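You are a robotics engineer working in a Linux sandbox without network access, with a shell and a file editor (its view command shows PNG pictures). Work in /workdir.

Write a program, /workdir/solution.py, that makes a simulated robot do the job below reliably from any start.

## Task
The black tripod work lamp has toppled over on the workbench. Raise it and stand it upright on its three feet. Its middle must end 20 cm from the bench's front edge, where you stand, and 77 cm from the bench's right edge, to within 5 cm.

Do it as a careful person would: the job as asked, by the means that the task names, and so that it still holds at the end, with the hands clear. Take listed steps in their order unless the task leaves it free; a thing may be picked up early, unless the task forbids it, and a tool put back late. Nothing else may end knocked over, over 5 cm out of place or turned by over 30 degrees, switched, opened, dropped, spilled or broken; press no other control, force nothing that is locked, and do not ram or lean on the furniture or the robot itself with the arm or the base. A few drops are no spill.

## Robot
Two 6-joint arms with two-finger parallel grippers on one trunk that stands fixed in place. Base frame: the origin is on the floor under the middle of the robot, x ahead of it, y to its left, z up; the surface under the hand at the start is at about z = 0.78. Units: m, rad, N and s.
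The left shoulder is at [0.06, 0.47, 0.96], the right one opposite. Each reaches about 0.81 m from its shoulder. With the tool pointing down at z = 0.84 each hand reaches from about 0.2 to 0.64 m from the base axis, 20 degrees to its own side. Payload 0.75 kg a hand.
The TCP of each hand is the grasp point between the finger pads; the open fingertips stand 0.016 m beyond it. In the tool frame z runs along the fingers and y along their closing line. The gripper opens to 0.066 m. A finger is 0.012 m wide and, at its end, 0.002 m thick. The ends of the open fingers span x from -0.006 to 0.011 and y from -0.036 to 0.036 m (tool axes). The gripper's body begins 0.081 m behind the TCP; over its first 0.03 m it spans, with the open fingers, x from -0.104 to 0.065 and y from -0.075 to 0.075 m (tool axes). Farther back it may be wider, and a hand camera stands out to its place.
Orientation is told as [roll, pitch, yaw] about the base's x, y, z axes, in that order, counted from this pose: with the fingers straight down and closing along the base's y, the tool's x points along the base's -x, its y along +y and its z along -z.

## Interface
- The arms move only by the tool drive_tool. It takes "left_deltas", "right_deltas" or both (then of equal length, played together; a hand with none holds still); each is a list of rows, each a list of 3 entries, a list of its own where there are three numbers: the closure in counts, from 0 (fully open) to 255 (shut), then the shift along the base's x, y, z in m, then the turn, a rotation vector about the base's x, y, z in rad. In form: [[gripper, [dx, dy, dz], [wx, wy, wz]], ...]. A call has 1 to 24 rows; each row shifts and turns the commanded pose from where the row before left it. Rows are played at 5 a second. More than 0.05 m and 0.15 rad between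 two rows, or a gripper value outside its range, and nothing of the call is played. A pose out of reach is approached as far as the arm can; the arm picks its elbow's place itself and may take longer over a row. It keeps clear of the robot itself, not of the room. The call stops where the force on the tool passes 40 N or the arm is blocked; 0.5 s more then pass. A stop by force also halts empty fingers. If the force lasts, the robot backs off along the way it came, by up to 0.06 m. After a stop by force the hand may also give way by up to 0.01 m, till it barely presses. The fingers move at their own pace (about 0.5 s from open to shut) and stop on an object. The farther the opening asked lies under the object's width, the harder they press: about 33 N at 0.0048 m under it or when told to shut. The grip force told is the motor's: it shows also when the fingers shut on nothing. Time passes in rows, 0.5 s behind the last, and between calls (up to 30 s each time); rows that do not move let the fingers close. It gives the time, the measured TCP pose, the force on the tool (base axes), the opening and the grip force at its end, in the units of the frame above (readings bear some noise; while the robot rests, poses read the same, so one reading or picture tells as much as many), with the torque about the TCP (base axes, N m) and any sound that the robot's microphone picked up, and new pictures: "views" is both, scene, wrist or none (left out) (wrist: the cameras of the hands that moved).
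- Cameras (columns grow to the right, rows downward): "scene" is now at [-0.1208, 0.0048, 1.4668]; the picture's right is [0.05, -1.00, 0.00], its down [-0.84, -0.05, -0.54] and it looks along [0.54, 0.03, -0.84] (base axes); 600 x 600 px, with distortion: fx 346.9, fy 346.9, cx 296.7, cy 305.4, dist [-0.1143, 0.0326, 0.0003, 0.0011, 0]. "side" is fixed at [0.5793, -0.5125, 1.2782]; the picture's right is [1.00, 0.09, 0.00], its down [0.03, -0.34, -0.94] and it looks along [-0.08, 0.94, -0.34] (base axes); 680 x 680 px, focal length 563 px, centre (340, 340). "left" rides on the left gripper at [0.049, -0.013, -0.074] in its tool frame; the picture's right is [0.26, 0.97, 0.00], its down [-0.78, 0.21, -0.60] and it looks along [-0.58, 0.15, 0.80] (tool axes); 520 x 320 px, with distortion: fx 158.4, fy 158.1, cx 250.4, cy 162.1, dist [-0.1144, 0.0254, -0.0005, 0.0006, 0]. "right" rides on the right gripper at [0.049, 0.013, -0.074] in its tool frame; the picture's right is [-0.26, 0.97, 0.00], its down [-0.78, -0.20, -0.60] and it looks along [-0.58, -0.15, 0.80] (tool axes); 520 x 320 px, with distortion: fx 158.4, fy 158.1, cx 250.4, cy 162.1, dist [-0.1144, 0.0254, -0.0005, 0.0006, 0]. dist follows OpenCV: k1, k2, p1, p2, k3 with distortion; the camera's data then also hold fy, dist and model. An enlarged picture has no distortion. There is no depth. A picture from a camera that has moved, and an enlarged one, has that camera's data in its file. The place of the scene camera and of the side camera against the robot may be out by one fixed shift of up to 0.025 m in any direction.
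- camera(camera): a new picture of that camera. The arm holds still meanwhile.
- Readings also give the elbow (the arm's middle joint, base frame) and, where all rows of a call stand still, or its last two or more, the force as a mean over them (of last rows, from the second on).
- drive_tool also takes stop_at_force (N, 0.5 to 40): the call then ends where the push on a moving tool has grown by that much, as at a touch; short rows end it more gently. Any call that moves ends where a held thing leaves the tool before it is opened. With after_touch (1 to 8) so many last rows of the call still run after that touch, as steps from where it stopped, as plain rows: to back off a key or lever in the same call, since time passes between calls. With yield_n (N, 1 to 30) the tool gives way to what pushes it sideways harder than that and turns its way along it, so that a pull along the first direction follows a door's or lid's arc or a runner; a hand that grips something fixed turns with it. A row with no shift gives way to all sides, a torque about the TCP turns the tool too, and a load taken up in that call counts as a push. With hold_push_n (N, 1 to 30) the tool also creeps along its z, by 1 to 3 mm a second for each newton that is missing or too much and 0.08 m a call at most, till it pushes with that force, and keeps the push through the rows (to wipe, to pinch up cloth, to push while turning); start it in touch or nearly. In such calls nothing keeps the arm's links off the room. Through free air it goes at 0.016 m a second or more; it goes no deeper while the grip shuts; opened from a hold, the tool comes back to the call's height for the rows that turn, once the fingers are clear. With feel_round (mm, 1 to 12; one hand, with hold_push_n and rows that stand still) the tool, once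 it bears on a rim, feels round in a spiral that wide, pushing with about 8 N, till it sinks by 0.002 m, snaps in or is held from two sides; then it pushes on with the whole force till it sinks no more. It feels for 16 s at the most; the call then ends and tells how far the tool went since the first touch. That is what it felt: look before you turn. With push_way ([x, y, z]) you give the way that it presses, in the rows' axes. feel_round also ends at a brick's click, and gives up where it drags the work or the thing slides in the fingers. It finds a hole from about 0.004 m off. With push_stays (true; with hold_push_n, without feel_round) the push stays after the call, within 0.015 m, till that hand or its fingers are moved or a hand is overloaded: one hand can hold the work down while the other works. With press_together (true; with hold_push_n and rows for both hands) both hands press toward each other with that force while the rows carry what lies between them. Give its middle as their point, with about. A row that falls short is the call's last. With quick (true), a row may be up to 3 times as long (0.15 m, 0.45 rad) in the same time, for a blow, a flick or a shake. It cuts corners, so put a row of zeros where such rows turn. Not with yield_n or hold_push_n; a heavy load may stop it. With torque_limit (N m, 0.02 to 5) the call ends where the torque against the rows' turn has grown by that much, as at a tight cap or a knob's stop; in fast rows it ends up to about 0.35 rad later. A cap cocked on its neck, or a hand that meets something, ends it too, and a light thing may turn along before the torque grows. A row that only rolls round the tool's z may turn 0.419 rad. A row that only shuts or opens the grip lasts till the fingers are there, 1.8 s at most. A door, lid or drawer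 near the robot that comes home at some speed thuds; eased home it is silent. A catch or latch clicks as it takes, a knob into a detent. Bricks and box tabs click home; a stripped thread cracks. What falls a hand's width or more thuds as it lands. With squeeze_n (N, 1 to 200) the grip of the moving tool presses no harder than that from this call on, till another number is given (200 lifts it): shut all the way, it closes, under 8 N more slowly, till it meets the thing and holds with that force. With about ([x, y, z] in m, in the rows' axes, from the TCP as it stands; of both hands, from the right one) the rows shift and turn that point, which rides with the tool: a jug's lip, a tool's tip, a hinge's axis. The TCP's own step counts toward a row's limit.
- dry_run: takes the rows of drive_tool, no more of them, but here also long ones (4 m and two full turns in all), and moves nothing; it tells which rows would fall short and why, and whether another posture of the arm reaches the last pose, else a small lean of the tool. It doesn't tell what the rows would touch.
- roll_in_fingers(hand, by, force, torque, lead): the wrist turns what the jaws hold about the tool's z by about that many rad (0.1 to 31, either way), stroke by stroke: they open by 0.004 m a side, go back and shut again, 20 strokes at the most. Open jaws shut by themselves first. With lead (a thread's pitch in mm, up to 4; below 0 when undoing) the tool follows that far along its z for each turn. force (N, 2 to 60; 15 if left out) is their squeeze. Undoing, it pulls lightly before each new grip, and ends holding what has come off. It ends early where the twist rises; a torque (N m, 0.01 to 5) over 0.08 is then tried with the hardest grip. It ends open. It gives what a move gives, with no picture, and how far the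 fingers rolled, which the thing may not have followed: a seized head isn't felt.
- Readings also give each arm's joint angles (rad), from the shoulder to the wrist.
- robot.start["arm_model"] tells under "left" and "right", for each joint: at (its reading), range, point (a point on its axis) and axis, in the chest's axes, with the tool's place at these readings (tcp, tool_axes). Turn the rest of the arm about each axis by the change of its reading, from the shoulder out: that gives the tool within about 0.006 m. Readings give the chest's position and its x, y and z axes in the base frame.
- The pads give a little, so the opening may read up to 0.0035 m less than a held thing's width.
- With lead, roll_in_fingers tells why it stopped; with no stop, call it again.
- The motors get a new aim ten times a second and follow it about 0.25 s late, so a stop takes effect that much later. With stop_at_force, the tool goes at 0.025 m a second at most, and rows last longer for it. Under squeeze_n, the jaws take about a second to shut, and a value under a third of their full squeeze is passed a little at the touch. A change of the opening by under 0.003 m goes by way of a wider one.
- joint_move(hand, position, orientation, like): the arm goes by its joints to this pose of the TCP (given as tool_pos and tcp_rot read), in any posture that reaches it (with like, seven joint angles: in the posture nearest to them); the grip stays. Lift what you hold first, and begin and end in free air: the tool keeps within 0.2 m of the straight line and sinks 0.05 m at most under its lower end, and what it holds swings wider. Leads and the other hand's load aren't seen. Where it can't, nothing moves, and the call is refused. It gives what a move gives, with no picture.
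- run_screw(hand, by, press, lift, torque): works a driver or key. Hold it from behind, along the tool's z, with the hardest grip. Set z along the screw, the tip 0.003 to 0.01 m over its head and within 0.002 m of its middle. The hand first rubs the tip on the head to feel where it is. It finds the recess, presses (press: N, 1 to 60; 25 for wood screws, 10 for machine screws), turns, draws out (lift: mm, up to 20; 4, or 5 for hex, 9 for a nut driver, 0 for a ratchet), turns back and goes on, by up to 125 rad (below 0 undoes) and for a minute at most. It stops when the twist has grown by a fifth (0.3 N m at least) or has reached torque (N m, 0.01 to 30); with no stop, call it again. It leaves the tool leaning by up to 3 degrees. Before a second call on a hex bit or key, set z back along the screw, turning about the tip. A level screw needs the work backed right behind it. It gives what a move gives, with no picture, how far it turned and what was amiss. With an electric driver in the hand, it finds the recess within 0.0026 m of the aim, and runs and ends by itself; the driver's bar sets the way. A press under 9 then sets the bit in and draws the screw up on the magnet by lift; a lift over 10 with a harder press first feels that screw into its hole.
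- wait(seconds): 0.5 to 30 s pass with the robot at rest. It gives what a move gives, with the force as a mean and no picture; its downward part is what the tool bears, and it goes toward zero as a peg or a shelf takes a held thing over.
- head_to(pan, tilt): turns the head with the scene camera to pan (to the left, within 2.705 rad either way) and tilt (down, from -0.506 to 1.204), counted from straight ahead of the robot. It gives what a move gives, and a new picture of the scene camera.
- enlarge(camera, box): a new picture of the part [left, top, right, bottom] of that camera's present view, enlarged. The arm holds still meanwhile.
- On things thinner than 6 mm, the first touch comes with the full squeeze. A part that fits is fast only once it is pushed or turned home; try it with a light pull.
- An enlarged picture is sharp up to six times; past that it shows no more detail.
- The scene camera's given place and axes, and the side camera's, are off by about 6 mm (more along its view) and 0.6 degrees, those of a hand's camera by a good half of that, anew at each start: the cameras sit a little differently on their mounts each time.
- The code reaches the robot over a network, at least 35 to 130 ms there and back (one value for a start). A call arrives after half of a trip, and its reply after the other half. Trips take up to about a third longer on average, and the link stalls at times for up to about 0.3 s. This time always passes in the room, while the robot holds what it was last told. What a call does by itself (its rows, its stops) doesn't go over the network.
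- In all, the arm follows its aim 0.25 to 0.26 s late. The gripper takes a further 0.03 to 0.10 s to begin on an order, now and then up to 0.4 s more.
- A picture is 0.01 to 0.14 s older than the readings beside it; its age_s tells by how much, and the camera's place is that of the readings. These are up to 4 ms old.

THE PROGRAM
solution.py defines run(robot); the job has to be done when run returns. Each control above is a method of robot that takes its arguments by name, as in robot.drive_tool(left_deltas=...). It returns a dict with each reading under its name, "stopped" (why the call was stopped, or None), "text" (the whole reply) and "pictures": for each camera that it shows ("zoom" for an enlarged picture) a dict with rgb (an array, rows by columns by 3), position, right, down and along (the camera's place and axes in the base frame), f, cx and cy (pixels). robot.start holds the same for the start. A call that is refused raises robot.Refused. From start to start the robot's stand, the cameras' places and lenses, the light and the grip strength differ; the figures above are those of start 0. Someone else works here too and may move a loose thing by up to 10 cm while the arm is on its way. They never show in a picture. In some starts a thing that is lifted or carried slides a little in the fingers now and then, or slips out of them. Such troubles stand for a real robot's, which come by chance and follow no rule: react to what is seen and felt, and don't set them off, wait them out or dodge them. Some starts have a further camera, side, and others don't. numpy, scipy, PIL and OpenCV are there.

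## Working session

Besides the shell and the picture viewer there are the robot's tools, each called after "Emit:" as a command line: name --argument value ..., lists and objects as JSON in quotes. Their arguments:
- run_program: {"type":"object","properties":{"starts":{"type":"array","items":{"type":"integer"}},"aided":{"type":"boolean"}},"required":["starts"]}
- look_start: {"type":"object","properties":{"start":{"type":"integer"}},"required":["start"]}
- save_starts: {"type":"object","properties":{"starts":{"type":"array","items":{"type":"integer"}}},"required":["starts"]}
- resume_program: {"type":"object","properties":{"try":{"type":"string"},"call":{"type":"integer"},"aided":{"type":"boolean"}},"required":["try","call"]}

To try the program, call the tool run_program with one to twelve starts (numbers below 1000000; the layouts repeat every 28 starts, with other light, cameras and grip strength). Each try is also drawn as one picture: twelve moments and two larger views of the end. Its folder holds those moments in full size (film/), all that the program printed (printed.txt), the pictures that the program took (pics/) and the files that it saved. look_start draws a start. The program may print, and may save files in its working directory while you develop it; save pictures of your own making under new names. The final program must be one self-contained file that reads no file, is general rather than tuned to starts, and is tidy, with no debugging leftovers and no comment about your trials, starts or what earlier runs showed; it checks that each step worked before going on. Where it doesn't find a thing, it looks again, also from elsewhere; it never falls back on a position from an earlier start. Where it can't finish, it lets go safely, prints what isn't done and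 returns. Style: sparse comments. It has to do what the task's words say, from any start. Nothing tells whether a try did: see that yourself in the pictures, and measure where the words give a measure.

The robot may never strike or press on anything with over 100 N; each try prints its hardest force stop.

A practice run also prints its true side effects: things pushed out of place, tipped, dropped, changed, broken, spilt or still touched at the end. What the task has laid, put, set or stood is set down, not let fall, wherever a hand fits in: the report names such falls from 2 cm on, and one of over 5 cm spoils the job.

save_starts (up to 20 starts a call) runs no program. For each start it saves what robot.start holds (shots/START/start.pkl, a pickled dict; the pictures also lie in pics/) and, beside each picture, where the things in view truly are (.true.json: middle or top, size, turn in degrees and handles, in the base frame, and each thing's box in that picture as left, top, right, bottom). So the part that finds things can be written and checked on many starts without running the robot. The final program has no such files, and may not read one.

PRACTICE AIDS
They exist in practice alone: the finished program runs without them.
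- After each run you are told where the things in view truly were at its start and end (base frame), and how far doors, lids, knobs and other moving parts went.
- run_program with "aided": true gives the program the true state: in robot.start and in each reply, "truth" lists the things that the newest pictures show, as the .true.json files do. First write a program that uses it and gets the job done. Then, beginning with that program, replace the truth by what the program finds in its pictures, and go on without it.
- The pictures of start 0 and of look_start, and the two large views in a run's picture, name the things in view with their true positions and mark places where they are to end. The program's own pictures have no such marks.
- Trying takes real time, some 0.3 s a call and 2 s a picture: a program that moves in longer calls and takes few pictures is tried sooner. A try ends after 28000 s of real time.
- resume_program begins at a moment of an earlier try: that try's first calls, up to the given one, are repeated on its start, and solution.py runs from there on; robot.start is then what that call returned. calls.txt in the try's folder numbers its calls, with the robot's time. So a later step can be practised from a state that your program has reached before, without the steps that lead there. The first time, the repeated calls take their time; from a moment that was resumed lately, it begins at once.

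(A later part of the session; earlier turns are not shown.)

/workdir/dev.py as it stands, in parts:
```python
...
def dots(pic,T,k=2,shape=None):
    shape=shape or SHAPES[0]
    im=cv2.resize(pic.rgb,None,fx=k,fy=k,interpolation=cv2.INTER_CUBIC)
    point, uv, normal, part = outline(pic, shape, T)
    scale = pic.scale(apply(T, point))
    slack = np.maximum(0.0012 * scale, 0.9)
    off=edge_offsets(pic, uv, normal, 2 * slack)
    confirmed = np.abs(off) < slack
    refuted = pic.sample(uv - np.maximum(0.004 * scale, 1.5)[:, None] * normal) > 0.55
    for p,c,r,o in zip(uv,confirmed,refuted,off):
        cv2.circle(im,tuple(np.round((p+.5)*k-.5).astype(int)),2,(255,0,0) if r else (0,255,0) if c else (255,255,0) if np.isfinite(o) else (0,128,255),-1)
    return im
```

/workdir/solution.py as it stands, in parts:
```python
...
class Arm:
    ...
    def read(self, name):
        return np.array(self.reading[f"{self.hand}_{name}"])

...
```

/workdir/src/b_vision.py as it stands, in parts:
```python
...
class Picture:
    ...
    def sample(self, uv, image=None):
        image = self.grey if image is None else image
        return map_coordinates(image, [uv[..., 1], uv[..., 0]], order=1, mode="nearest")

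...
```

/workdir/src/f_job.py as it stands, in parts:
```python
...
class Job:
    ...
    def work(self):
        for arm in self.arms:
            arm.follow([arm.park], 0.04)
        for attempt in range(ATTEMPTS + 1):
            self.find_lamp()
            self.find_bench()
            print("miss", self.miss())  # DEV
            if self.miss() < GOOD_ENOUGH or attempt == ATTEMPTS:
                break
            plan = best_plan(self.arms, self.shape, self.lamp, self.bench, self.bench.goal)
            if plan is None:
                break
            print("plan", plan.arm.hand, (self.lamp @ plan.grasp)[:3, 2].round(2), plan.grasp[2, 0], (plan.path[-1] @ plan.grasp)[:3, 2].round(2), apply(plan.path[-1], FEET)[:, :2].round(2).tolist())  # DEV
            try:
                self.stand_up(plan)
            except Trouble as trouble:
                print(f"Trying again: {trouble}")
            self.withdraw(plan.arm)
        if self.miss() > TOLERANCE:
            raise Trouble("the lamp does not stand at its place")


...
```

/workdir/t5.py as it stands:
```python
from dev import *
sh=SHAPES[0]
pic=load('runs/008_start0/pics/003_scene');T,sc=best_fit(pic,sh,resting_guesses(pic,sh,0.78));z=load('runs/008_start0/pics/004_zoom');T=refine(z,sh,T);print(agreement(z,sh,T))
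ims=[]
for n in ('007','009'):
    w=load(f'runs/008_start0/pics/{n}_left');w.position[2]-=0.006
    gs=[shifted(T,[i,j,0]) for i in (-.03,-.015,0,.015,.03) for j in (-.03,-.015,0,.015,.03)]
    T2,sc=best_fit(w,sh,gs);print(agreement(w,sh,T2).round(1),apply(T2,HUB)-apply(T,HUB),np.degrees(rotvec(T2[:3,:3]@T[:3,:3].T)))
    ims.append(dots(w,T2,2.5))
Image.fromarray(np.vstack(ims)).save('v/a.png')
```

View /workdir/v/a.png

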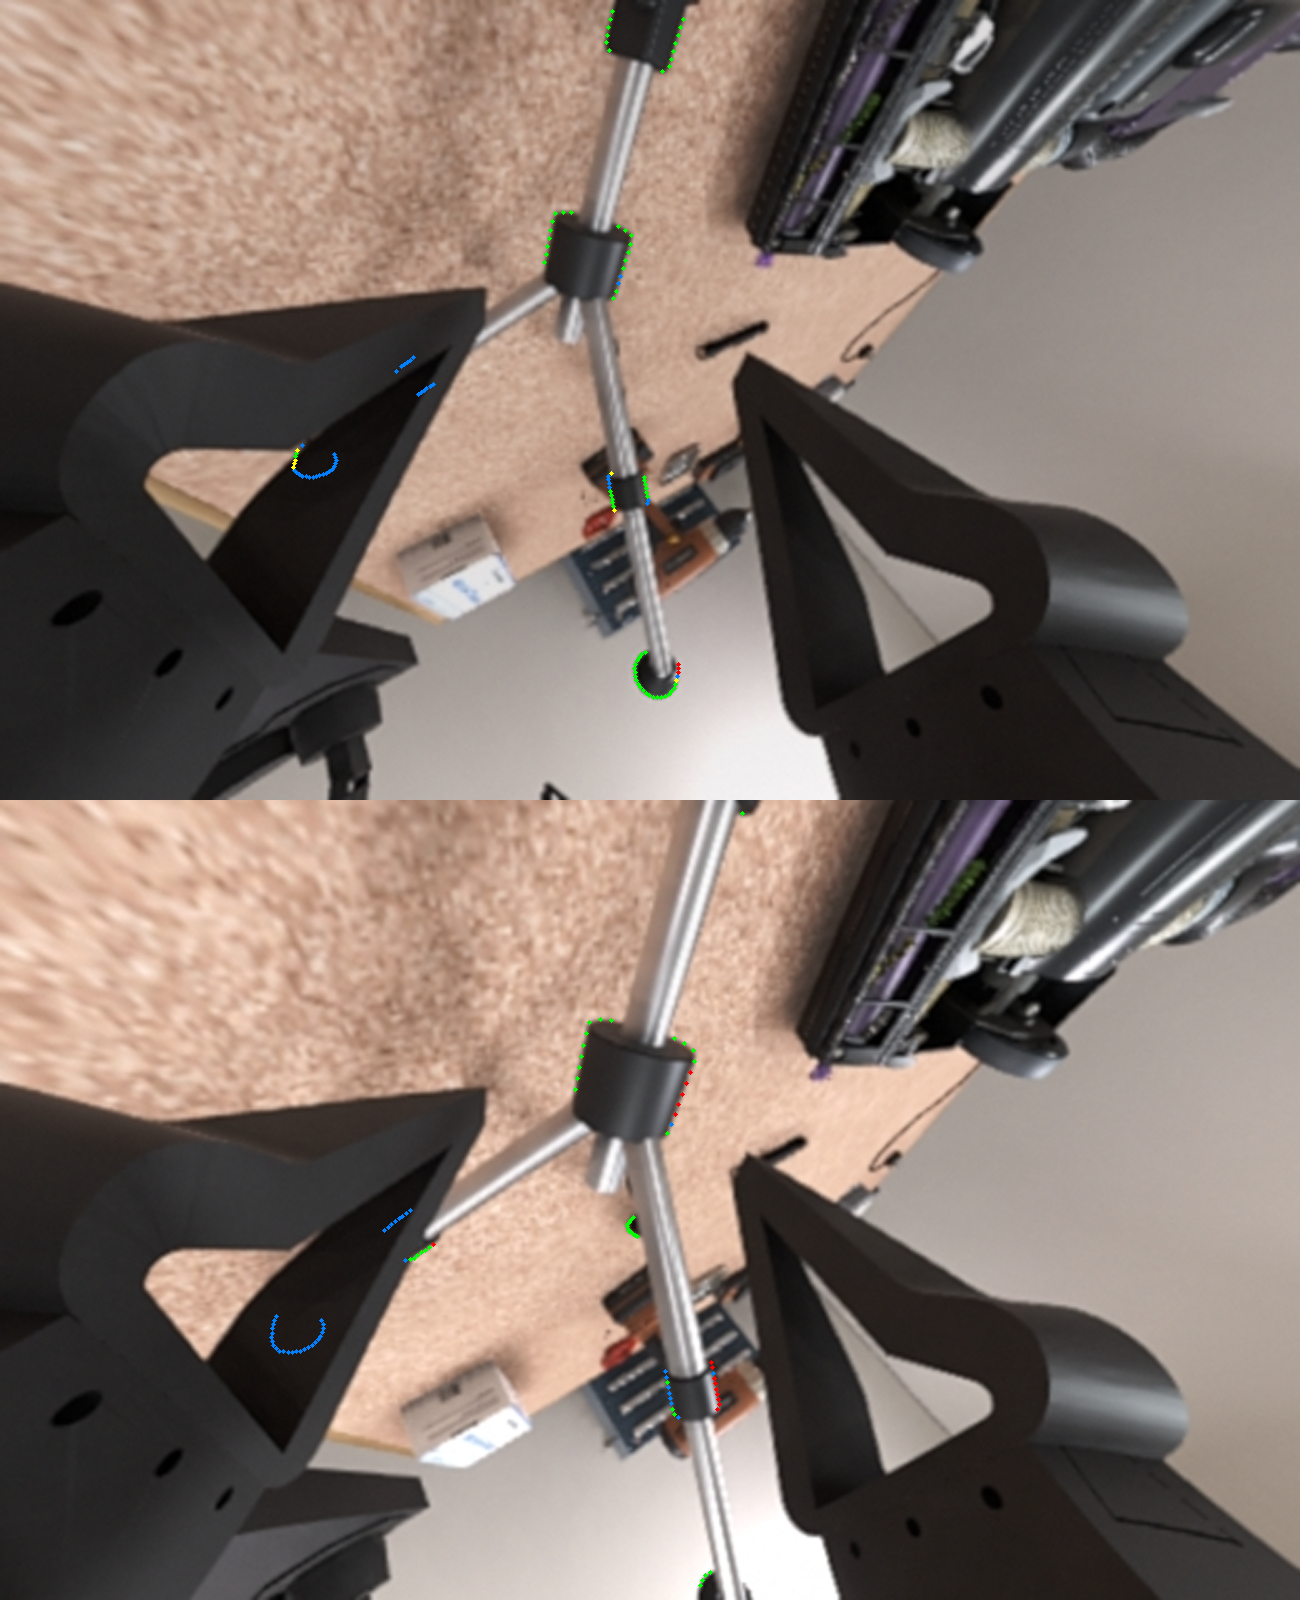

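```bash
cd /workdir && python - <<'E'
s=open('src/b_vision.py').read()
s=s.replace('''    refuted = pic.sample(uv - np.maximum(0.004 * scale, 1.5)[:, None] * normal) > 0.55
''','''    refuted = pic.sample(uv - np.outer([0.003, 0.006, 0.009], scale)[..., None] * normal).min(0) > 0.55
''')
open('src/b_vision.py','w').write(s)
s=open('dev.py').read()
s=s.replace('''    refuted = pic.sample(uv - np.maximum(0.004 * scale, 1.5)[:, None] * normal) > 0.55
''','''    refuted = pic.sample(uv - np.outer([0.003, 0.006, 0.009], scale)[..., None] * normal).min(0) > 0.55
''')
open('dev.py','w').write(s)
E
python t5.py; cat src/*.py > solution.py && python -c "import solution"
```

```text
[1.    0.8   0.929 0.556 0.905 1.    1.    0.429 0.611]
[0.7 0.  0.1 0.6 0.  0.  0.9 1.  0. ] [-0.017 -0.011 -0.008] [ 1.529  0.041 -1.105]
[0.3 0.9 0.  0.1 0.  0.4 0.7 0.1 0. ] [-0.016 -0.014 -0.007] [ 0.959 -0.61  -0.995]
```

Emit:
run_program --starts '[0]' --aided true

```text
start 0: the program ran to its end; ended at 67 s after 51 calls; force stops 0; side effects: none; picture: runs/009_start0/film.png
truly, at the start (base frame, m): tripod work lamp middle [0.575, 0.244, 0.856], turned 1.0 degrees; bench front edge top [0.38, 0.25, 0.78], turned -90.0 degrees; box of nitrile gloves middle [0.38, -0.23, 0.813], turned -90.0 degrees; brown cordless drill middle [0.636, -0.136, 0.916], turned 25.0 degrees; yellow direction slider middle [0.659, -0.126, 0.951], slid to 0.0 (shut -0.005, open 0.005); drill trigger middle [0.673, -0.12, 0.934], slid to -0.0 (shut 0.0, open 0.008); drill clutch ring middle [0.702, -0.106, 0.978], turned to 60.0 degrees (shut 0.0, open 120.0); work lamp head middle [0.602, 0.446, 0.83], turned to -0.0 degrees (shut 0.0, open 50.0)
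truly, at the end (base frame, m): tripod work lamp middle [0.458, 0.176, 0.943], turned -91.0 degrees; bench front edge top [0.38, 0.25, 0.78], turned -90.0 degrees; work lamp head middle [0.426, 0.189, 1.145], turned to 0.2 degrees (shut 0.0, open 50.0); yellow lamp switch middle [0.425, 0.189, 1.182], turned to -12.0 degrees (shut -12.0, open 12.0)
truly, parts that move: yellow direction slider slides from -5 (shut) to 5 (open) mm: 0 at the start, 0 to 0 on the way, 0 at the end; drill trigger slides from 0 (shut) to 8 (open) mm: -0 at the start, -0 to -0 on the way, -0 at the end; drill clutch ring turns from 0 (shut) to 120 (open) degrees: 60 at the start, 60 to 60 on the way, 60 at the end; work lamp head turns from 0 (shut) to 50 (open) degrees: -0 at the start, -0 to 0.2 on the way, 0.2 at the end; worn bristle barrel turns from 0 (shut) to 360 (open) degrees: -0 at the start, -0 to -0 on the way, -0 at the end; white height cam turns from 0 (shut) to 180 (open) degrees: 0 at the start, 0 to 0 on the way, 0 at the end; east vacuum wheel turns from 0 (shut) to 360 (open) degrees: 0 at the start, 0 to 0 on the way, 0 at the end; drill chuck turns from 0 (shut) to 360 (open) degrees: 0 at the start, 0 to 0 on the way, 0 at the end
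 [ 2. -2. -0.] w 0.0402 q [ 1.1  0.5  1.7 -1.6  1.6  2.2] 
 held [0.  0.  0.  0.  0.  0.  0.  0.4 0.6] 1.1 hub [-6. -8. -2.] turn [ 0.4  0.4 -0.1]
   truth {'centre': [0.459, 0.173, 0.974], 'yaw': -95.0, 'tilt': 0, 'foot_top_z': [0.81, 1.139]}
 scene [ 1.   0.  -0.4  0.   0.   0.   0.   0.1  0.4] 1.1 diff [-4.  6. -2.] [ 3.7  0.6 -1.7] lean 1.0 low 0.042 mid [1. 0.]
  t 42.8 l [0.439 0.198 0.995] err [-3.  0. -2.] [ 1.  0. -0.] F [-7. 16. -3.] w 0.0402 q [ 1.1  0.6  1.7 -1.5  1.7  2.2] 
 held [0.  0.  0.  0.  0.  0.  0.1 0.4 0.6] 1.1 hub [-3. -8. -5.] turn [-0.1  0.6  0.1]
   truth {'centre': [0.457, 0.177, 0.953], 'yaw': -92.0, 'tilt': 1, 'foot_top_z': [0.787, 1.119]}
 scene [ 1.   0.  -0.1  0.   0.   0.   0.1  0.3  0.5] 1.8 diff [-2.  8. -3.] [ 3.8  0.1 -0.7] lean 1.3 low 0.014 mid [-1.  6.]
  t 46.0 l [0.44  0.197 0.988] err [ 0. -1.  1.] [-0. -0.  0.] F [-5. 10. -2.] w 0.0402 q [ 1.1  0.6  1.7 -1.5  1.7  2.2] 
  t 47.1 l [0.439 0.198 0.984] err [-0.  0.  3.] [-0. -1. -0.] F [-4.  7.  3.] w 0.0402 q [ 1.1  0.6  1.7 -1.5  1.7  2.3] 
  t 48.3 l [0.44  0.198 0.984] err [0. 0. 8.] [ 0. -0.  0.] F [-4.  6.  8.] w 0.0402 q [ 1.1  0.6  1.7 -1.5  1.7  2.3] 
  t 49.4 l [0.44  0.198 0.983] err [0. 0. 8.] [ 0. -1.  0.] F [-5.  8. 14.] w 0.0402 q [ 1.1  0.6  1.7 -1.5  1.7  2.3] 
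  t 50.1 l [0.44  0.198 0.983] err [ 0. -0. -8.] [0. 0. 0.] F [-5.  4.  7.] w 0.0402 q [ 1.1  0.6  1.7 -1.5  1.7  2.3] 
 held [0.  0.  0.  0.  0.  0.  0.1 0.4 0.8] 1.3 hub [-4. -9. -6.] turn [-0.1  1.7 -0.2]
   truth {'centre': [0.458, 0.176, 0.943], 'yaw': -91.0, 'tilt': 0, 'foot_top_z': [0.78, 1.105]}
 scene [-0.5  0.  -0.4  0.   0.   0.   0.1  0.2  0.5] -0.1 diff [-6.  2. -3.] [ 2.  -0.1  0.4] lean 2.1 low 0.001 mid [ -2. -12.]
  t 53.1 l [0.44  0.197 0.981] err [ 1. -1. -3.] [-1.  0. -0.] F [ 1. -1.  4.] w 0.066 q [ 1.1  0.6  1.7 -1.5  1.7  2.3] 
  t 55.7 l [0.351 0.137 0.974] err [ 1.  2. -1.] [ 0.  0. -0.] F [-2. 17.  4.] w 0.066 q [ 1.3  0.7  1.5 -1.4  1.9  2.3] 
  t 61.5 l [0.35  0.204 1.181] err [   8. -313.   25.] [ -4. -11. -14.] F [ 13. -16.  14.] w 0.066 q [ 0.8  0.1  1.  -0.1  1.8  0.6] 
  t 64.4 l [0.348 0.514 1.154] err [ 6. -3. -3.] [0. 1. 1.] F [14.  1. 10.] w 0.066 q [-0.1 -0.2  1.5 -0.   1.9 -0.1] 
   truth {'centre': [0.458, 0.176, 0.943], 'yaw': -91.0, 'tilt': 0, 'foot_top_z': [0.78, 1.105]}
look [1.  0.9 1.  1.  0.3 1.  1.  0.  0.4] 6.7 hub [0.439 0.2   0.979] lean 0.7 yaw -54.0 nod 0.0 low 0.7755
miss 0.007869741171859363
Done: the lamp stands 0.8 cm from its place.
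```

View /workdir/runs/009_start0/film.png

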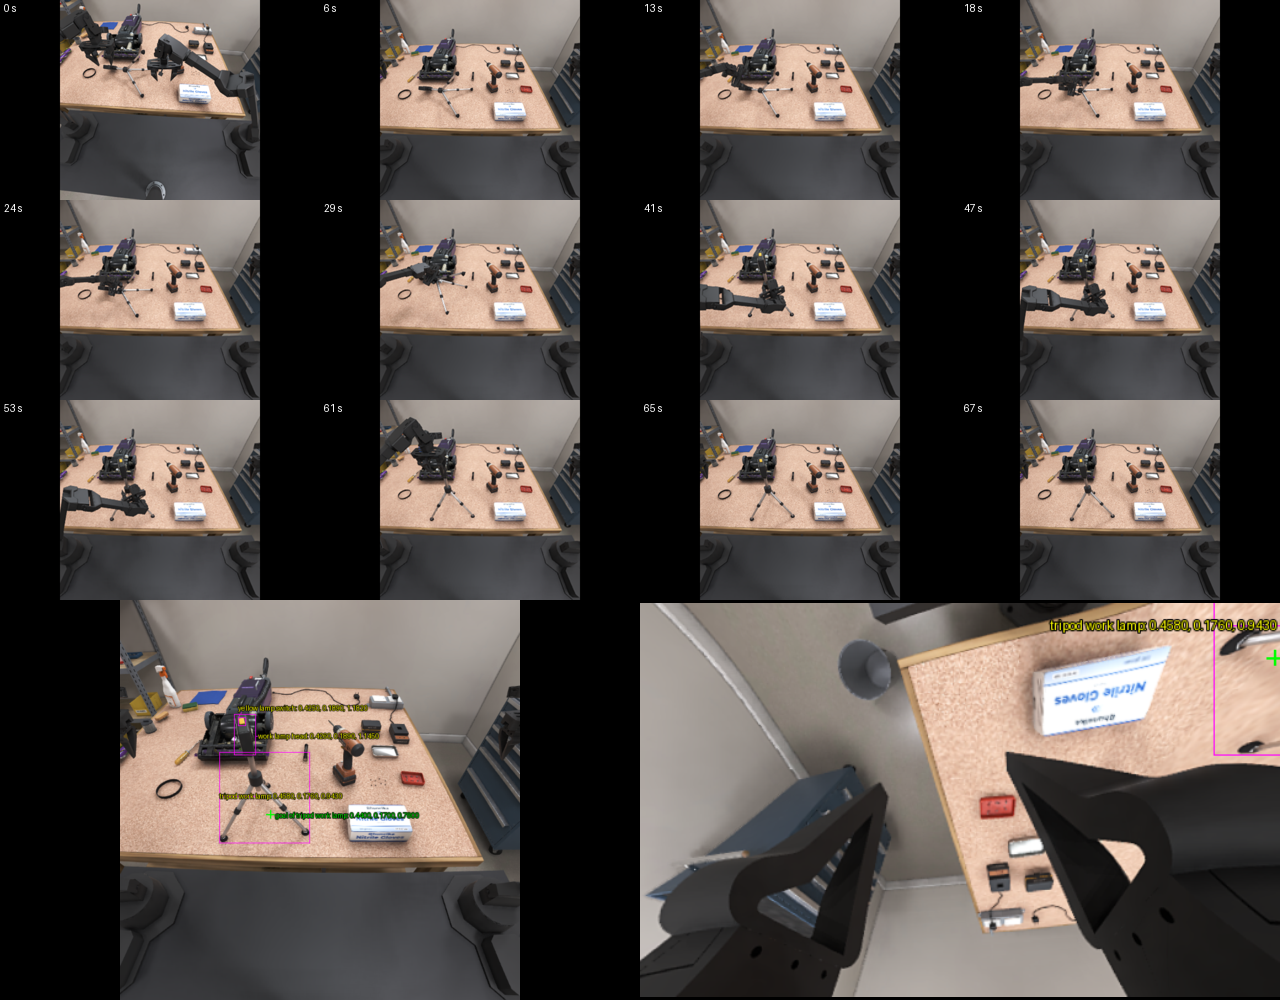

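```bash
cd /workdir && head -48 runs/009_start0/printed.txt
```

```text
  t 1.8 l [0.328 0.499 1.161] err [-2. -1.  1.] [-1. -0.  0.] F [-10.  -1. -13.] w 0.0661 q [-0.1 -0.2  1.5  0.   1.9 -0.1] 
  t 5.0 r [ 0.328 -0.499  1.169] err [-2.  1.  9.] [ 1. -0.  0.] F [-10.   2. -11.] w 0.066 q [-0.1 -0.2  1.5  0.   1.9 -0.1] 
   truth {'centre': [0.575, 0.244, 0.856], 'yaw': 1.0, 'tilt': 98, 'foot_top_z': [0.629, 1.083]}
look [1.  0.8 1.  0.5 0.9 1.  1.  0.4 0.6] 7.2 hub [0.566 0.304 0.849] lean 97.5 yaw 72.0 nod 0.0 low 0.774
bench 0.7740091178793597 (array([ 0.99993495, -0.0114063 ]), np.float64(0.25338226892233146)) (array([0.0011336 , 0.99999936]), np.float64(-0.5810166397245463)) [0.45556162 0.18846706]
miss inf
plan left [ 0.44 -0.26 -0.86] -1.0 [0.84 0.54 0.  ] [[0.36, 0.04], [0.61, 0.2], [0.35, 0.34]]
  t 13.0 l [0.503 0.347 0.98 ] err [0. 3. 4.] [1. 0. 0.] F [2. 0. 7.] w 0.0661 q [0.2 0.1 1.8 0.2 0.8 1.4] 
 wrist [0.  0.  0.  0.  0.  0.9 1.  0.9 1. ] 3.8 off [ 18.  10. 157.] [1. 0. 1.]
  t 14.9 l [0.517 0.314 0.919] err [ 0. -1.  0.] [-0.  0. -0.] F [ 3. -0.  7.] w 0.0661 q [0.3 0.2 1.9 0.2 0.6 1.4] 
 wrist [0.  0.  0.  0.  0.  0.9 1.  0.6 0.9] 3.4 off [ 2. -1. 88.] [1. 0. 0.]
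  t 16.4 l [0.531 0.304 0.875] err [-5.  2. -7.] [0. 1. 0.] F [-15.   6.   2.] w 0.0661 q [0.3 0.3 1.8 0.3 0.5 1.4] 
 wrist [0.  0.  0.  0.  0.  0.1 1.  0.  0.8] 1.9 off [ 3. -9. 42.] [1. 0. 0.]
  t 18.2 l [0.55  0.293 0.855] err [ 1.  0. -1.] [0. 0. 0.] F [-15.   4.   3.] w 0.0661 q [0.3 0.4 1.8 0.3 0.4 1.4] 
 wrist [0.  0.  0.  0.  0.  0.  0.9 0.1 0.6] 1.7 off [ 2. -0. 14.] [-0.  0.  0.]
  t 19.7 l [0.555 0.288 0.845] err [-1. -0.  1.] [ 0. -0.  0.] F [-15.   6.   4.] w 0.0661 q [0.3 0.5 1.8 0.3 0.4 1.4] 
 wrist [0.  0.  0.  0.  0.  0.  0.8 0.2 0.8] 1.8 off [-1. -0.  1.] [ 0.  0. -0.]
  t 21.8 l [0.556 0.287 0.843] err [ 1. -1. -2.] [0. 0. 0.] F [-14.   5.  -0.] w 0.0403 q [0.3 0.5 1.8 0.3 0.4 1.4] 
 held [0.  0.  0.  0.  0.  0.  0.5 0.4 0.7] 1.6 hub [ 1. -2. -3.] turn [0.4 0.2 0.3]
   truth {'centre': [0.578, 0.243, 0.856], 'yaw': 1.0, 'tilt': 98, 'foot_top_z': [0.629, 1.083]}
look [1.  0.8 1.  0.5 1.  1.  0.5 0.1 0.4] 6.2 hub [0.569 0.303 0.849] lean 97.5 yaw 72.0 nod 0.0 low 0.7741
 shift [ 0.0121  0.017  -0.0038]
  t 23.5 l [0.561 0.306 0.851] err [ -7.   2. -34.] [1. 4. 0.] F [ -1.  -0. -18.] w 0.0402 q [0.3 0.5 1.7 0.2 0.5 1.4] 
 held [0.  0.  0.  0.  0.  0.  0.5 0.4 0.8] 1.7 hub [ 1. -2. -3.] turn [ 0.9 -0.2  0.2]
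   truth {'centre': [0.57, 0.244, 0.861], 'yaw': 0.0, 'tilt': 98, 'foot_top_z': [0.63, 1.091]}
 scene [1.  0.8 1.  0.4 1.  1.  0.4 0.1 0.5] 6.2 diff [-0. -0.  0.] [-0.6  2.3  1.3] lean 97.6 low -0.0 mid [ 62. -80.]
  t 25.3 l [0.563 0.305 0.89 ] err [ 2. -1. -0.] [ 0. -0. -0.] F [  0.  -1. -19.] w 0.0402 q [0.3 0.4 1.7 0.2 0.6 1.5] 
 held [0.  0.  0.  0.  0.  0.  0.5 0.4 0.8] 1.7 hub [ 1. -2. -3.] turn [ 0.1 -0.   0.1]
   truth {'centre': [0.572, 0.243, 0.9], 'yaw': -1.0, 'tilt': 98, 'foot_top_z': [0.67, 1.131]}
 scene [1.  1.  1.  0.2 0.9 1.  0.4 0.  0.5] 5.9 diff [ 0. -1.  0.] [-0.6  2.5  1.1] lean 97.5 low 0.039 mid [ 62. -81.]
  t 28.0 l [0.561 0.316 0.964] err [ 6. -2.  2.] [ 0.  0. -2.] F [  1.  -0. -18.] w 0.0402 q [ 0.4  0.3  1.6 -0.4  0.8  1.8] 
 held [0.  0.  0.  0.  0.  0.  0.3 0.4 0.5] 1.3 hub [-5. -1.  1.] turn [-0.8  0.5  0.3]
   truth {'centre': [0.565, 0.255, 0.956], 'yaw': -56.0, 'tilt': 74, 'foot_top_z': [0.711, 1.201]}
 scene [ 1.   1.   1.   0.2  0.9  1.   0.   0.  -0.4] 4.6 diff [-4. -7.  1.] [-0.7  1.5  1.7] lean 73.3 low 0.034 mid [ 46. -60.]
  t 31.4 l [0.536 0.296 1.021] err [ 3. -2.  3.] [ 0.  0. -2.] F [  2.   1. -17.] w 0.0402 q [ 0.7  0.2  1.6 -0.9  1.   2. ] 
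 held [ 0.   0.   0.   0.   0.  -0.1  0.1  0.4  0.4] 0.9 hub [-17.  -3.   3.] turn [-0.3  0.6 -2.8]
   truth {'centre': [0.54, 0.242, 0.996], 'yaw': -82.0, 'tilt': 49, 'foot_top_z': [0.732, 1.259]}
 scene [ 1.  -1.  -0.5  0.2 -0.1  0.2  0.   0.   0.4] 0.1 diff [-3. -8. -9.] [ 3.6 -2.3  2. ] lean 45.2 low 0.031 mid [ 51. -30.]
  t 35.5 l [0.485 0.246 1.046] err [ 0. -0. 26.] [-2. -2. -2.] F [ 2. -2. -1.] w 0.0402 q [ 0.9  0.3  1.7 -1.3  1.4  2.1] 
 held [0.  0.  0.  0.  0.  0.  0.  0.4 0.6] 0.9 hub [-6. -7. -1.] turn [-1.2  0.6 -0.8]
   truth {'centre': [0.494, 0.206, 1.007], 'yaw': -91.0, 'tilt': 25, 'foot_top_z': [0.773, 1.242]}
 scene [0.9 0.6 1.  1.  0.  1.  0.  0.  0.5] 5.0 diff [ -6.   4. -12.] [ 2.8  2.1 -0.4] lean 24.5 low 0.039 mid [  4. -24.]
  t 39.7 l [0.441 0.196 1.016] err [1. 2. 1.] [ 0.  0. -1.] F [ 2. -2. -0.] w 0.0402 q [ 1.1  0.5  1.7 -1.6  1.6  2.2] 
 held [0.  0.  0.  0.  0.  0.  0.  0.4 0.6] 1.1 hub [-6. -8. -2.] turn [ 0.4  0.4 -0.1]
   truth {'centre': [0.459, 0.173, 0.974], 'yaw': -95.0, 'tilt': 0, 'foot_top_z': [0.81, 1.139]}
 scene [ 1.   0.  -0.4  0.   0.   0.   0.   0.1  0.4] 1.1 diff [-4.  6. -2.] [ 3.7  0.6 -1.7] lean 1.0 low 0.042 mid [1. 0.]
  t 42.8 l [0.439 0.198 0.995] err [-3.  0. -2.] [ 1.  0. -0.] F [-7. 16. -3.] w 0.0402 q [ 1.1  0.6  1.7 -1.5  1.7  2.2] 
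 held [0.  0.  0.  0.  0.  0.  0.1 0.4 0.6] 1.1 hub [-3. -8. -5.] turn [-0.1  0.6  0.1]
```

```bash
cd /workdir && python - <<'E'
import re,glob
for f in glob.glob('src/*.py'):
    L=open(f).read().split('\n')
    L=[l.replace('print(','note(') if l.endswith('# DEV') else l for l in L]
    open(f,'w').write('\n'.join(L))
s=open('src/d_arm.py').read()
s+='''def note(*a):  # DEV
    with open("log.txt", "a") as f:  # DEV
        print(*a, file=f)  # DEV
'''
open('src/d_arm.py','w').write(s)
s=open('src/f_job.py').read()
s=s.replace('''                print(f"Trying again: {trouble}")
''','''                print(f"Trying again: {trouble}")
                note("TROUBLE", trouble)  # DEV
''')
open('src/f_job.py','w').write(s)
E
cat src/*.py > solution.py && python -c "import solution"
```

```text
(no output)
```

Emit:
run_program --starts '[1,2,3,4,5,6,7,8]' --aided true

```text
start 1: the program ran to its end; ended at 90 s after 69 calls; force stops 1, the hardest at 40 N; side effects: work lamp is still touched; lamp head is still touched; picture: runs/010_start1/film.png
truly, at the start (base frame, m): tripod work lamp middle [0.525, 0.194, 0.856], turned 1.0 degrees; bench front edge top [0.33, 0.2, 0.78], turned -90.0 degrees; box of nitrile gloves middle [0.33, -0.28, 0.813], turned -90.0 degrees; brown cordless drill middle [0.586, -0.186, 0.916], turned 25.0 degrees; drill clutch ring middle [0.652, -0.156, 0.978], turned to 60.0 degrees (shut 0.0, open 120.0); drill chuck middle [0.681, -0.142, 0.978], turned to 0.0 degrees (shut 0.0, open 360.0); work lamp head middle [0.551, 0.396, 0.83], turned to -0.0 degrees (shut 0.0, open 50.0); brown-band battery middle [0.605, -0.177, 0.811], turned 25.0 degrees
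truly, at the end (base frame, m): tripod work lamp middle [0.37, 0.272, 0.994], turned -139.0 degrees; bench front edge top [0.33, 0.2, 0.78], turned -90.0 degrees; yellow lamp switch middle [0.398, 0.413, 1.171], turned to -12.0 degrees (shut -12.0, open 12.0); work lamp head middle [0.383, 0.382, 1.156], turned to 50.0 degrees (shut 0.0, open 50.0); box of nitrile gloves middle [0.33, -0.28, 0.813], turned -90.0 degrees
truly, parts that move: drill clutch ring turns from 0 (shut) to 120 (open) degrees: 60 at the start, 60 to 60 on the way, 60 at the end; drill chuck turns from 0 (shut) to 360 (open) degrees: 0 at the start, 0 to 0 on the way, 0 at the end; work lamp head turns from 0 (shut) to 50 (open) degrees: -0 at the start, -0 to 50 on the way, 50 at the end; worn bristle barrel turns from 0 (shut) to 360 (open) degrees: -0 at the start, -0 to -0 on the way, -0 at the end; white height cam turns from 0 (shut) to 180 (open) degrees: 0 at the start, 0 to 0 on the way, 0 at the end; east vacuum wheel turns from 0 (shut) to 360 (open) degrees: 0 at the start, 0 to 0 on the way, 0 at the end; yellow lamp switch turns from -12 (shut) to 12 (open) degrees: -12 at the start, -12 to -12 on the way, -12 at the end; yellow direction slider slides from -5 (shut) to 5 (open) mm: 0 at the start, 0 to 0 on the way, 0 at the end
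Not done: the left arm was stopped in row 11 (left hand): the force on the tool passed its limit at 40 N (the readings are from after the stop); the commanded pose is now the measured one.

start 2: the program ran to its end; ended at 295 s after 186 calls; force stops 0; side effects: none; picture: runs/010_start2/film.png
truly, at the start (base frame, m): tripod work lamp middle [0.575, 0.194, 0.856], turned 1.0 degrees; bench front edge top [0.38, 0.2, 0.78], turned -90.0 degrees; box of nitrile gloves middle [0.38, -0.28, 0.813], turned -90.0 degrees; brown cordless drill middle [0.636, -0.186, 0.916], turned 25.0 degrees; yellow direction slider middle [0.659, -0.176, 0.951], slid to 0.0 (shut -0.005, open 0.005); drill trigger middle [0.673, -0.17, 0.934], slid to -0.0 (shut 0.0, open 0.008); drill clutch ring middle [0.702, -0.156, 0.978], turned to 60.0 degrees (shut 0.0, open 120.0)
truly, at the end (base frame, m): tripod work lamp middle [0.459, 0.148, 0.943], turned -88.0 degrees; bench front edge top [0.38, 0.2, 0.78], turned -90.0 degrees; yellow lamp switch middle [0.425, 0.161, 1.182], turned to -12.0 degrees (shut -12.0, open 12.0); work lamp head middle [0.426, 0.16, 1.145], turned to 2.3 degrees (shut 0.0, open 50.0); box of nitrile gloves middle [0.38, -0.28, 0.813], turned -90.0 degrees
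truly, parts that move: yellow direction slider slides from -5 (shut) to 5 (open) mm: 0 at the start, 0 to 0 on the way, 0 at the end; drill trigger slides from 0 (shut) to 8 (open) mm: -0 at the start, -0 to -0 on the way, -0 at the end; drill clutch ring turns from 0 (shut) to 120 (open) degrees: 60 at the start, 60 to 60 on the way, 60 at the end; work lamp head turns from 0 (shut) to 50 (open) degrees: -0 at the start, -0 to 2.3 on the way, 2.3 at the end; yellow lamp switch turns from -12 (shut) to 12 (open) degrees: -12 at the start, -12 to -12 on the way, -12 at the end; worn bristle barrel turns from 0 (shut) to 360 (open) degrees: -0 at the start, -0 to -0 on the way, -0 at the end; white height cam turns from 0 (shut) to 180 (open) degrees: 0 at the start, 0 to 0 on the way, 0 at the end; east vacuum wheel turns from 0 (shut) to 360 (open) degrees: 0 at the start, 0 to 0 on the way, 0 at the end
Trying again: the lamp is no longer where it was
Trying again: the lamp is no longer where it was
Trying again: the lamp is no longer where it was
Trying again: the lamp is no longer where it was
Trying again: the lamp is no longer where it was
Trying again: the lamp is no longer where it was
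Trying again: the lamp is no longer where it was
Done: the lamp stands 2.6 cm from its place.

start 3: the program ran to its end; ended at 209 s after 181 calls; force stops 0; side effects: none; picture: runs/010_start3/film.png
truly, at the start (base frame, m): tripod work lamp middle [0.575, 0.244, 0.856], turned 1.0 degrees; bench front edge top [0.38, 0.25, 0.78], turned -90.0 degrees; box of nitrile gloves middle [0.38, -0.23, 0.813], turned -90.0 degrees; spare screw middle [0.634, -0.46, 0.787], turned 43.0 degrees; spare screw middle [0.639, -0.436, 0.787], turned -23.0 degrees; spare screw middle [0.641, -0.413, 0.787], turned -89.0 degrees; red screw tray middle [0.65, -0.44, 0.79], turned -96.0 degrees; spare screw middle [0.665, -0.445, 0.787], turned 178.0 degrees; spare screw middle [0.66, -0.417, 0.787], turned 111.0 degrees; brown cordless drill middle [0.636, -0.136, 0.916], turned 25.0 degrees; yellow direction slider middle [0.659, -0.126, 0.951], slid to 0.0 (shut -0.005, open 0.005)
truly, at the end (base frame, m): tripod work lamp middle [0.459, 0.167, 0.943], turned -96.0 degrees; bench front edge top [0.38, 0.25, 0.78], turned -90.0 degrees; yellow lamp switch middle [0.428, 0.182, 1.182], turned to -12.0 degrees (shut -12.0, open 12.0); work lamp head middle [0.428, 0.182, 1.145], turned to 0.3 degrees (shut 0.0, open 50.0); box of nitrile gloves middle [0.38, -0.23, 0.813], turned -90.0 degrees
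truly, parts that move: yellow direction slider slides from -5 (shut) to 5 (open) mm: 0 at the start, 0 to 0 on the way, 0 at the end; work lamp head turns from 0 (shut) to 50 (open) degrees: -0 at the start, -0 to 1.1 on the way, 0.3 at the end; worn bristle barrel turns from 0 (shut) to 360 (open) degrees: -0 at the start, -0 to -0 on the way, -0 at the end; white height cam turns from 0 (shut) to 180 (open) degrees: 0 at the start, 0 to 0 on the way, 0 at the end; east vacuum wheel turns from 0 (shut) to 360 (open) degrees: 0 at the start, 0 to 0 on the way, 0 at the end; drill trigger slides from 0 (shut) to 8 (open) mm: -0 at the start, -0 to -0 on the way, -0 at the end; drill chuck turns from 0 (shut) to 360 (open) degrees: 0 at the start, 0 to 0 on the way, 0 at the end; drill clutch ring turns from 0 (shut) to 120 (open) degrees: 60 at the start, 60 to 60 on the way, 60 at the end
Done: the lamp stands 0.5 cm from its place.

start 4: the program ran to its end; ended at 81 s after 59 calls; force stops 0; side effects: none; picture: runs/010_start4/film.png
truly, at the start (base frame, m): tripod work lamp middle [0.525, 0.194, 0.856], turned 1.0 degrees; bench front edge top [0.33, 0.2, 0.78], turned -90.0 degrees; box of nitrile gloves middle [0.33, -0.28, 0.813], turned -90.0 degrees; brown cordless drill middle [0.586, -0.186, 0.916], turned 25.0 degrees; yellow direction slider middle [0.609, -0.176, 0.951], slid to 0.0 (shut -0.005, open 0.005); work lamp head middle [0.551, 0.396, 0.83], turned to -0.0 degrees (shut 0.0, open 50.0); drill trigger middle [0.623, -0.169, 0.934], slid to -0.0 (shut 0.0, open 0.008); drill clutch ring middle [0.652, -0.156, 0.978], turned to 60.0 degrees (shut 0.0, open 120.0); yellow lamp switch middle [0.562, 0.432, 0.825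], turned to -12.0 degrees (shut -12.0, open 12.0); drill chuck middle [0.681, -0.142, 0.978], turned to 0.0 degrees (shut 0.0, open 360.0); brown-band battery middle [0.605, -0.177, 0.811], turned 25.0 degrees
truly, at the end (base frame, m): tripod work lamp middle [0.402, 0.115, 0.943], turned -95.0 degrees; bench front edge top [0.33, 0.2, 0.78], turned -90.0 degrees; yellow lamp switch middle [0.37, 0.13, 1.182], turned to -12.0 degrees (shut -12.0, open 12.0); work lamp head middle [0.371, 0.13, 1.145], turned to 0.2 degrees (shut 0.0, open 50.0); box of nitrile gloves middle [0.33, -0.28, 0.813], turned -90.0 degrees; new belt middle [0.525, 0.6, 0.786]
truly, parts that move: yellow direction slider slides from -5 (shut) to 5 (open) mm: 0 at the start, 0 to 0 on the way, 0 at the end; work lamp head turns from 0 (shut) to 50 (open) degrees: -0 at the start, -0 to 0.2 on the way, 0.2 at the end; drill trigger slides from 0 (shut) to 8 (open) mm: -0 at the start, -0 to -0 on the way, -0 at the end; drill clutch ring turns from 0 (shut) to 120 (open) degrees: 60 at the start, 60 to 60 on the way, 60 at the end; yellow lamp switch turns from -12 (shut) to 12 (open) degrees: -12 at the start, -12 to -12 on the way, -12 at the end; drill chuck turns from 0 (shut) to 360 (open) degrees: 0 at the start, 0 to 0 on the way, 0 at the end; worn bristle barrel turns from 0 (shut) to 360 (open) degrees: -0 at the start, -0 to -0 on the way, -0 at the end; white height cam turns from 0 (shut) to 180 (open) degrees: 0 at the start, 0 to 0 on the way, 0 at the end
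Done: the lamp stands 0.2 cm from its place.

start 5: the program ran to its end; ended at 156 s after 52 calls; force stops 0; side effects: none; picture: runs/010_start5/film.png
truly, at the start (base frame, m): tripod work lamp middle [0.575, 0.194, 0.856], turned 1.0 degrees; bench front edge top [0.38, 0.2, 0.78], turned -90.0 degrees; box of nitrile gloves middle [0.38, -0.28, 0.813], turned -90.0 degrees; brown cordless drill middle [0.636, -0.186, 0.916], turned 25.0 degrees; work lamp head middle [0.602, 0.396, 0.83], turned to -0.0 degrees (shut 0.0, open 50.0); drill clutch ring middle [0.702, -0.156, 0.978], turned to 60.0 degrees (shut 0.0, open 120.0)
truly, at the end (base frame, m): tripod work lamp middle [0.575, 0.194, 0.856], turned 1.0 degrees; bench front edge top [0.38, 0.2, 0.78], turned -90.0 degrees; box of nitrile gloves middle [0.38, -0.28, 0.813], turned -90.0 degrees; work lamp head middle [0.602, 0.396, 0.83], turned to -0.0 degrees (shut 0.0, open 50.0)
truly, parts that move: work lamp head turns from 0 (shut) to 50 (open) degrees: -0 at the start, -0 to -0 on the way, -0 at the end; drill clutch ring turns from 0 (shut) to 120 (open) degrees: 60 at the start, 60 to 60 on the way, 60 at the end; worn bristle barrel turns from 0 (shut) to 360 (open) degrees: -0 at the start, -0 to -0 on the way, -0 at the end; white height cam turns from 0 (shut) to 180 (open) degrees: 0 at the start, 0 to 0 on the way, 0 at the end
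Trying again: the lamp is no longer where it was
Trying again: the lamp is no longer where it was
Trying again: the lamp is no longer where it was
Trying again: the lamp is no longer where it was
Trying again: the lamp is no longer where it was
Trying again: the lamp is no longer where it was
Trying again: the lamp is no longer where it was
Trying again: the lamp is no longer where it was
Not done: the lamp does not stand at its place.

start 6: the program ran to its end; ended at 175 s after 125 calls; force stops 0; side effects: none; picture: runs/010_start6/film.png
truly, at the start (base frame, m): tripod work lamp middle [0.575, 0.244, 0.856], turned 1.0 degrees; bench front edge top [0.38, 0.25, 0.78], turned -90.0 degrees; box of nitrile gloves middle [0.38, -0.23, 0.813], turned -90.0 degrees; work lamp head middle [0.601, 0.446, 0.83], turned to -0.0 degrees (shut 0.0, open 50.0); spare screw middle [0.634, -0.46, 0.787], turned 43.0 degrees; spare screw middle [0.639, -0.436, 0.787], turned -23.0 degrees; spare screw middle [0.641, -0.413, 0.787], turned -89.0 degrees; red screw tray middle [0.65, -0.44, 0.79], turned -96.0 degrees; spare screw middle [0.665, -0.445, 0.787], turned 178.0 degrees; spare screw middle [0.66, -0.417, 0.787], turned 111.0 degrees; spare screw middle [0.668, -0.468, 0.787], turned -115.0 degrees; new belt middle [0.575, 0.65, 0.786]; brown cordless drill middle [0.636, -0.136, 0.916], turned 25.0 degrees; yellow direction slider middle [0.659, -0.126, 0.951], slid to 0.0 (shut -0.005, open 0.005)
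truly, at the end (base frame, m): tripod work lamp middle [0.454, 0.161, 0.943], turned -103.0 degrees; bench front edge top [0.38, 0.25, 0.78], turned -90.0 degrees; yellow lamp switch middle [0.424, 0.181, 1.182], turned to -12.0 degrees (shut -12.0, open 12.0); work lamp head middle [0.425, 0.18, 1.145], turned to 1.1 degrees (shut 0.0, open 50.0); box of nitrile gloves middle [0.38, -0.23, 0.813], turned -90.0 degrees
truly, parts that move: work lamp head turns from 0 (shut) to 50 (open) degrees: -0 at the start, -0 to 1.1 on the way, 1.1 at the end; yellow direction slider slides from -5 (shut) to 5 (open) mm: 0 at the start, 0 to 0 on the way, 0 at the end; worn bristle barrel turns from 0 (shut) to 360 (open) degrees: -0 at the start, -0 to -0 on the way, -0 at the end; white height cam turns from 0 (shut) to 180 (open) degrees: 0 at the start, 0 to 0 on the way, 0 at the end; east vacuum wheel turns from 0 (shut) to 360 (open) degrees: 0 at the start, 0 to 0 on the way, 0 at the end; drill trigger slides from 0 (shut) to 8 (open) mm: -0 at the start, -0 to -0 on the way, -0 at the end; drill chuck turns from 0 (shut) to 360 (open) degrees: 0 at the start, 0 to 0 on the way, 0 at the end; drill clutch ring turns from 0 (shut) to 120 (open) degrees: 60 at the start, 60 to 60 on the way, 60 at the end
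Trying again: the lamp is no longer where it was
Done: the lamp stands 0.4 cm from its place.

start 7: the program ran to its end; ended at 79 s after 53 calls; force stops 0; side effects: none; picture: runs/010_start7/film.png
truly, at the start (base frame, m): tripod work lamp middle [0.525, 0.194, 0.856], turned 1.0 degrees; bench front edge top [0.33, 0.2, 0.78], turned -90.0 degrees; box of nitrile gloves middle [0.33, -0.28, 0.813], turned -90.0 degrees; brown cordless drill middle [0.586, -0.186, 0.916], turned 25.0 degrees; drill trigger middle [0.623, -0.169, 0.934], slid to -0.0 (shut 0.0, open 0.008); drill clutch ring middle [0.652, -0.156, 0.978], turned to 60.0 degrees (shut 0.0, open 120.0); drill chuck middle [0.681, -0.142, 0.978], turned to 0.0 degrees (shut 0.0, open 360.0); brown-band battery middle [0.605, -0.177, 0.811], turned 25.0 degrees
truly, at the end (base frame, m): tripod work lamp middle [0.405, 0.111, 0.943], turned -95.0 degrees; bench front edge top [0.33, 0.2, 0.78], turned -90.0 degrees; work lamp head middle [0.374, 0.125, 1.145], turned to 0.3 degrees (shut 0.0, open 50.0); yellow lamp switch middle [0.373, 0.125, 1.182], turned to -12.0 degrees (shut -12.0, open 12.0); box of nitrile gloves middle [0.33, -0.28, 0.813], turned -90.0 degrees; new belt middle [0.525, 0.6, 0.786]
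truly, parts that move: drill trigger slides from 0 (shut) to 8 (open) mm: -0 at the start, -0 to -0 on the way, -0 at the end; drill clutch ring turns from 0 (shut) to 120 (open) degrees: 60 at the start, 60 to 60 on the way, 60 at the end; drill chuck turns from 0 (shut) to 360 (open) degrees: 0 at the start, 0 to 0 on the way, 0 at the end; work lamp head turns from 0 (shut) to 50 (open) degrees: -0 at the start, -0 to 0.3 on the way, 0.3 at the end; worn bristle barrel turns from 0 (shut) to 360 (open) degrees: -0 at the start, -0 to -0 on the way, -0 at the end; white height cam turns from 0 (shut) to 180 (open) degrees: 0 at the start, 0 to 0 on the way, 0 at the end; east vacuum wheel turns from 0 (shut) to 360 (open) degrees: 0 at the start, 0 to 0 on the way, 0 at the end; yellow lamp switch turns from -12 (shut) to 12 (open) degrees: -12 at the start, -12 to -12 on the way, -12 at the end
Done: the lamp stands 0.4 cm from its place.

start 8: the program ran to its end; ended at 106 s after 65 calls; force stops 0; side effects: none; picture: runs/010_start8/film.png
truly, at the start (base frame, m): tripod work lamp middle [0.575, 0.194, 0.856], turned 1.0 degrees; bench front edge top [0.38, 0.2, 0.78], turned -90.0 degrees; box of nitrile gloves middle [0.38, -0.28, 0.813], turned -90.0 degrees; brown cordless drill middle [0.636, -0.186, 0.916], turned 25.0 degrees; yellow direction slider middle [0.659, -0.176, 0.951], slid to 0.0 (shut -0.005, open 0.005); drill trigger middle [0.673, -0.17, 0.934], slid to -0.0 (shut 0.0, open 0.008); drill clutch ring middle [0.702, -0.156, 0.978], turned to 60.0 degrees (shut 0.0, open 120.0)
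truly, at the end (base frame, m): tripod work lamp middle [0.456, 0.135, 0.943], turned -95.0 degrees; bench front edge top [0.38, 0.2, 0.78], turned -90.0 degrees; yellow lamp switch middle [0.423, 0.154, 1.182], turned to -12.0 degrees (shut -12.0, open 12.0); work lamp head middle [0.424, 0.152, 1.145], turned to 2.6 degrees (shut 0.0, open 50.0); box of nitrile gloves middle [0.38, -0.28, 0.813], turned -90.0 degrees
truly, parts that move: yellow direction slider slides from -5 (shut) to 5 (open) mm: 0 at the start, 0 to 0 on the way, 0 at the end; drill trigger slides from 0 (shut) to 8 (open) mm: -0 at the start, -0 to -0 on the way, -0 at the end; drill clutch ring turns from 0 (shut) to 120 (open) degrees: 60 at the start, 60 to 60 on the way, 60 at the end; work lamp head turns from 0 (shut) to 50 (open) degrees: -0 at the start, -0 to 2.6 on the way, 2.6 at the end; worn bristle barrel turns from 0 (shut) to 360 (open) degrees: -0 at the start, -0 to -0 on the way, -0 at the end; white height cam turns from 0 (shut) to 180 (open) degrees: 0 at the start, 0 to 0 on the way, 0 at the end; east vacuum wheel turns from 0 (shut) to 360 (open) degrees: 0 at the start, 0 to 0 on the way, 0 at the end; drill chuck turns from 0 (shut) to 360 (open) degrees: 0 at the start, 0 to 0 on the way, 0 at the end
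Trying again: the lamp is no longer where it was
Done: the lamp stands 1.6 cm from its place.
```

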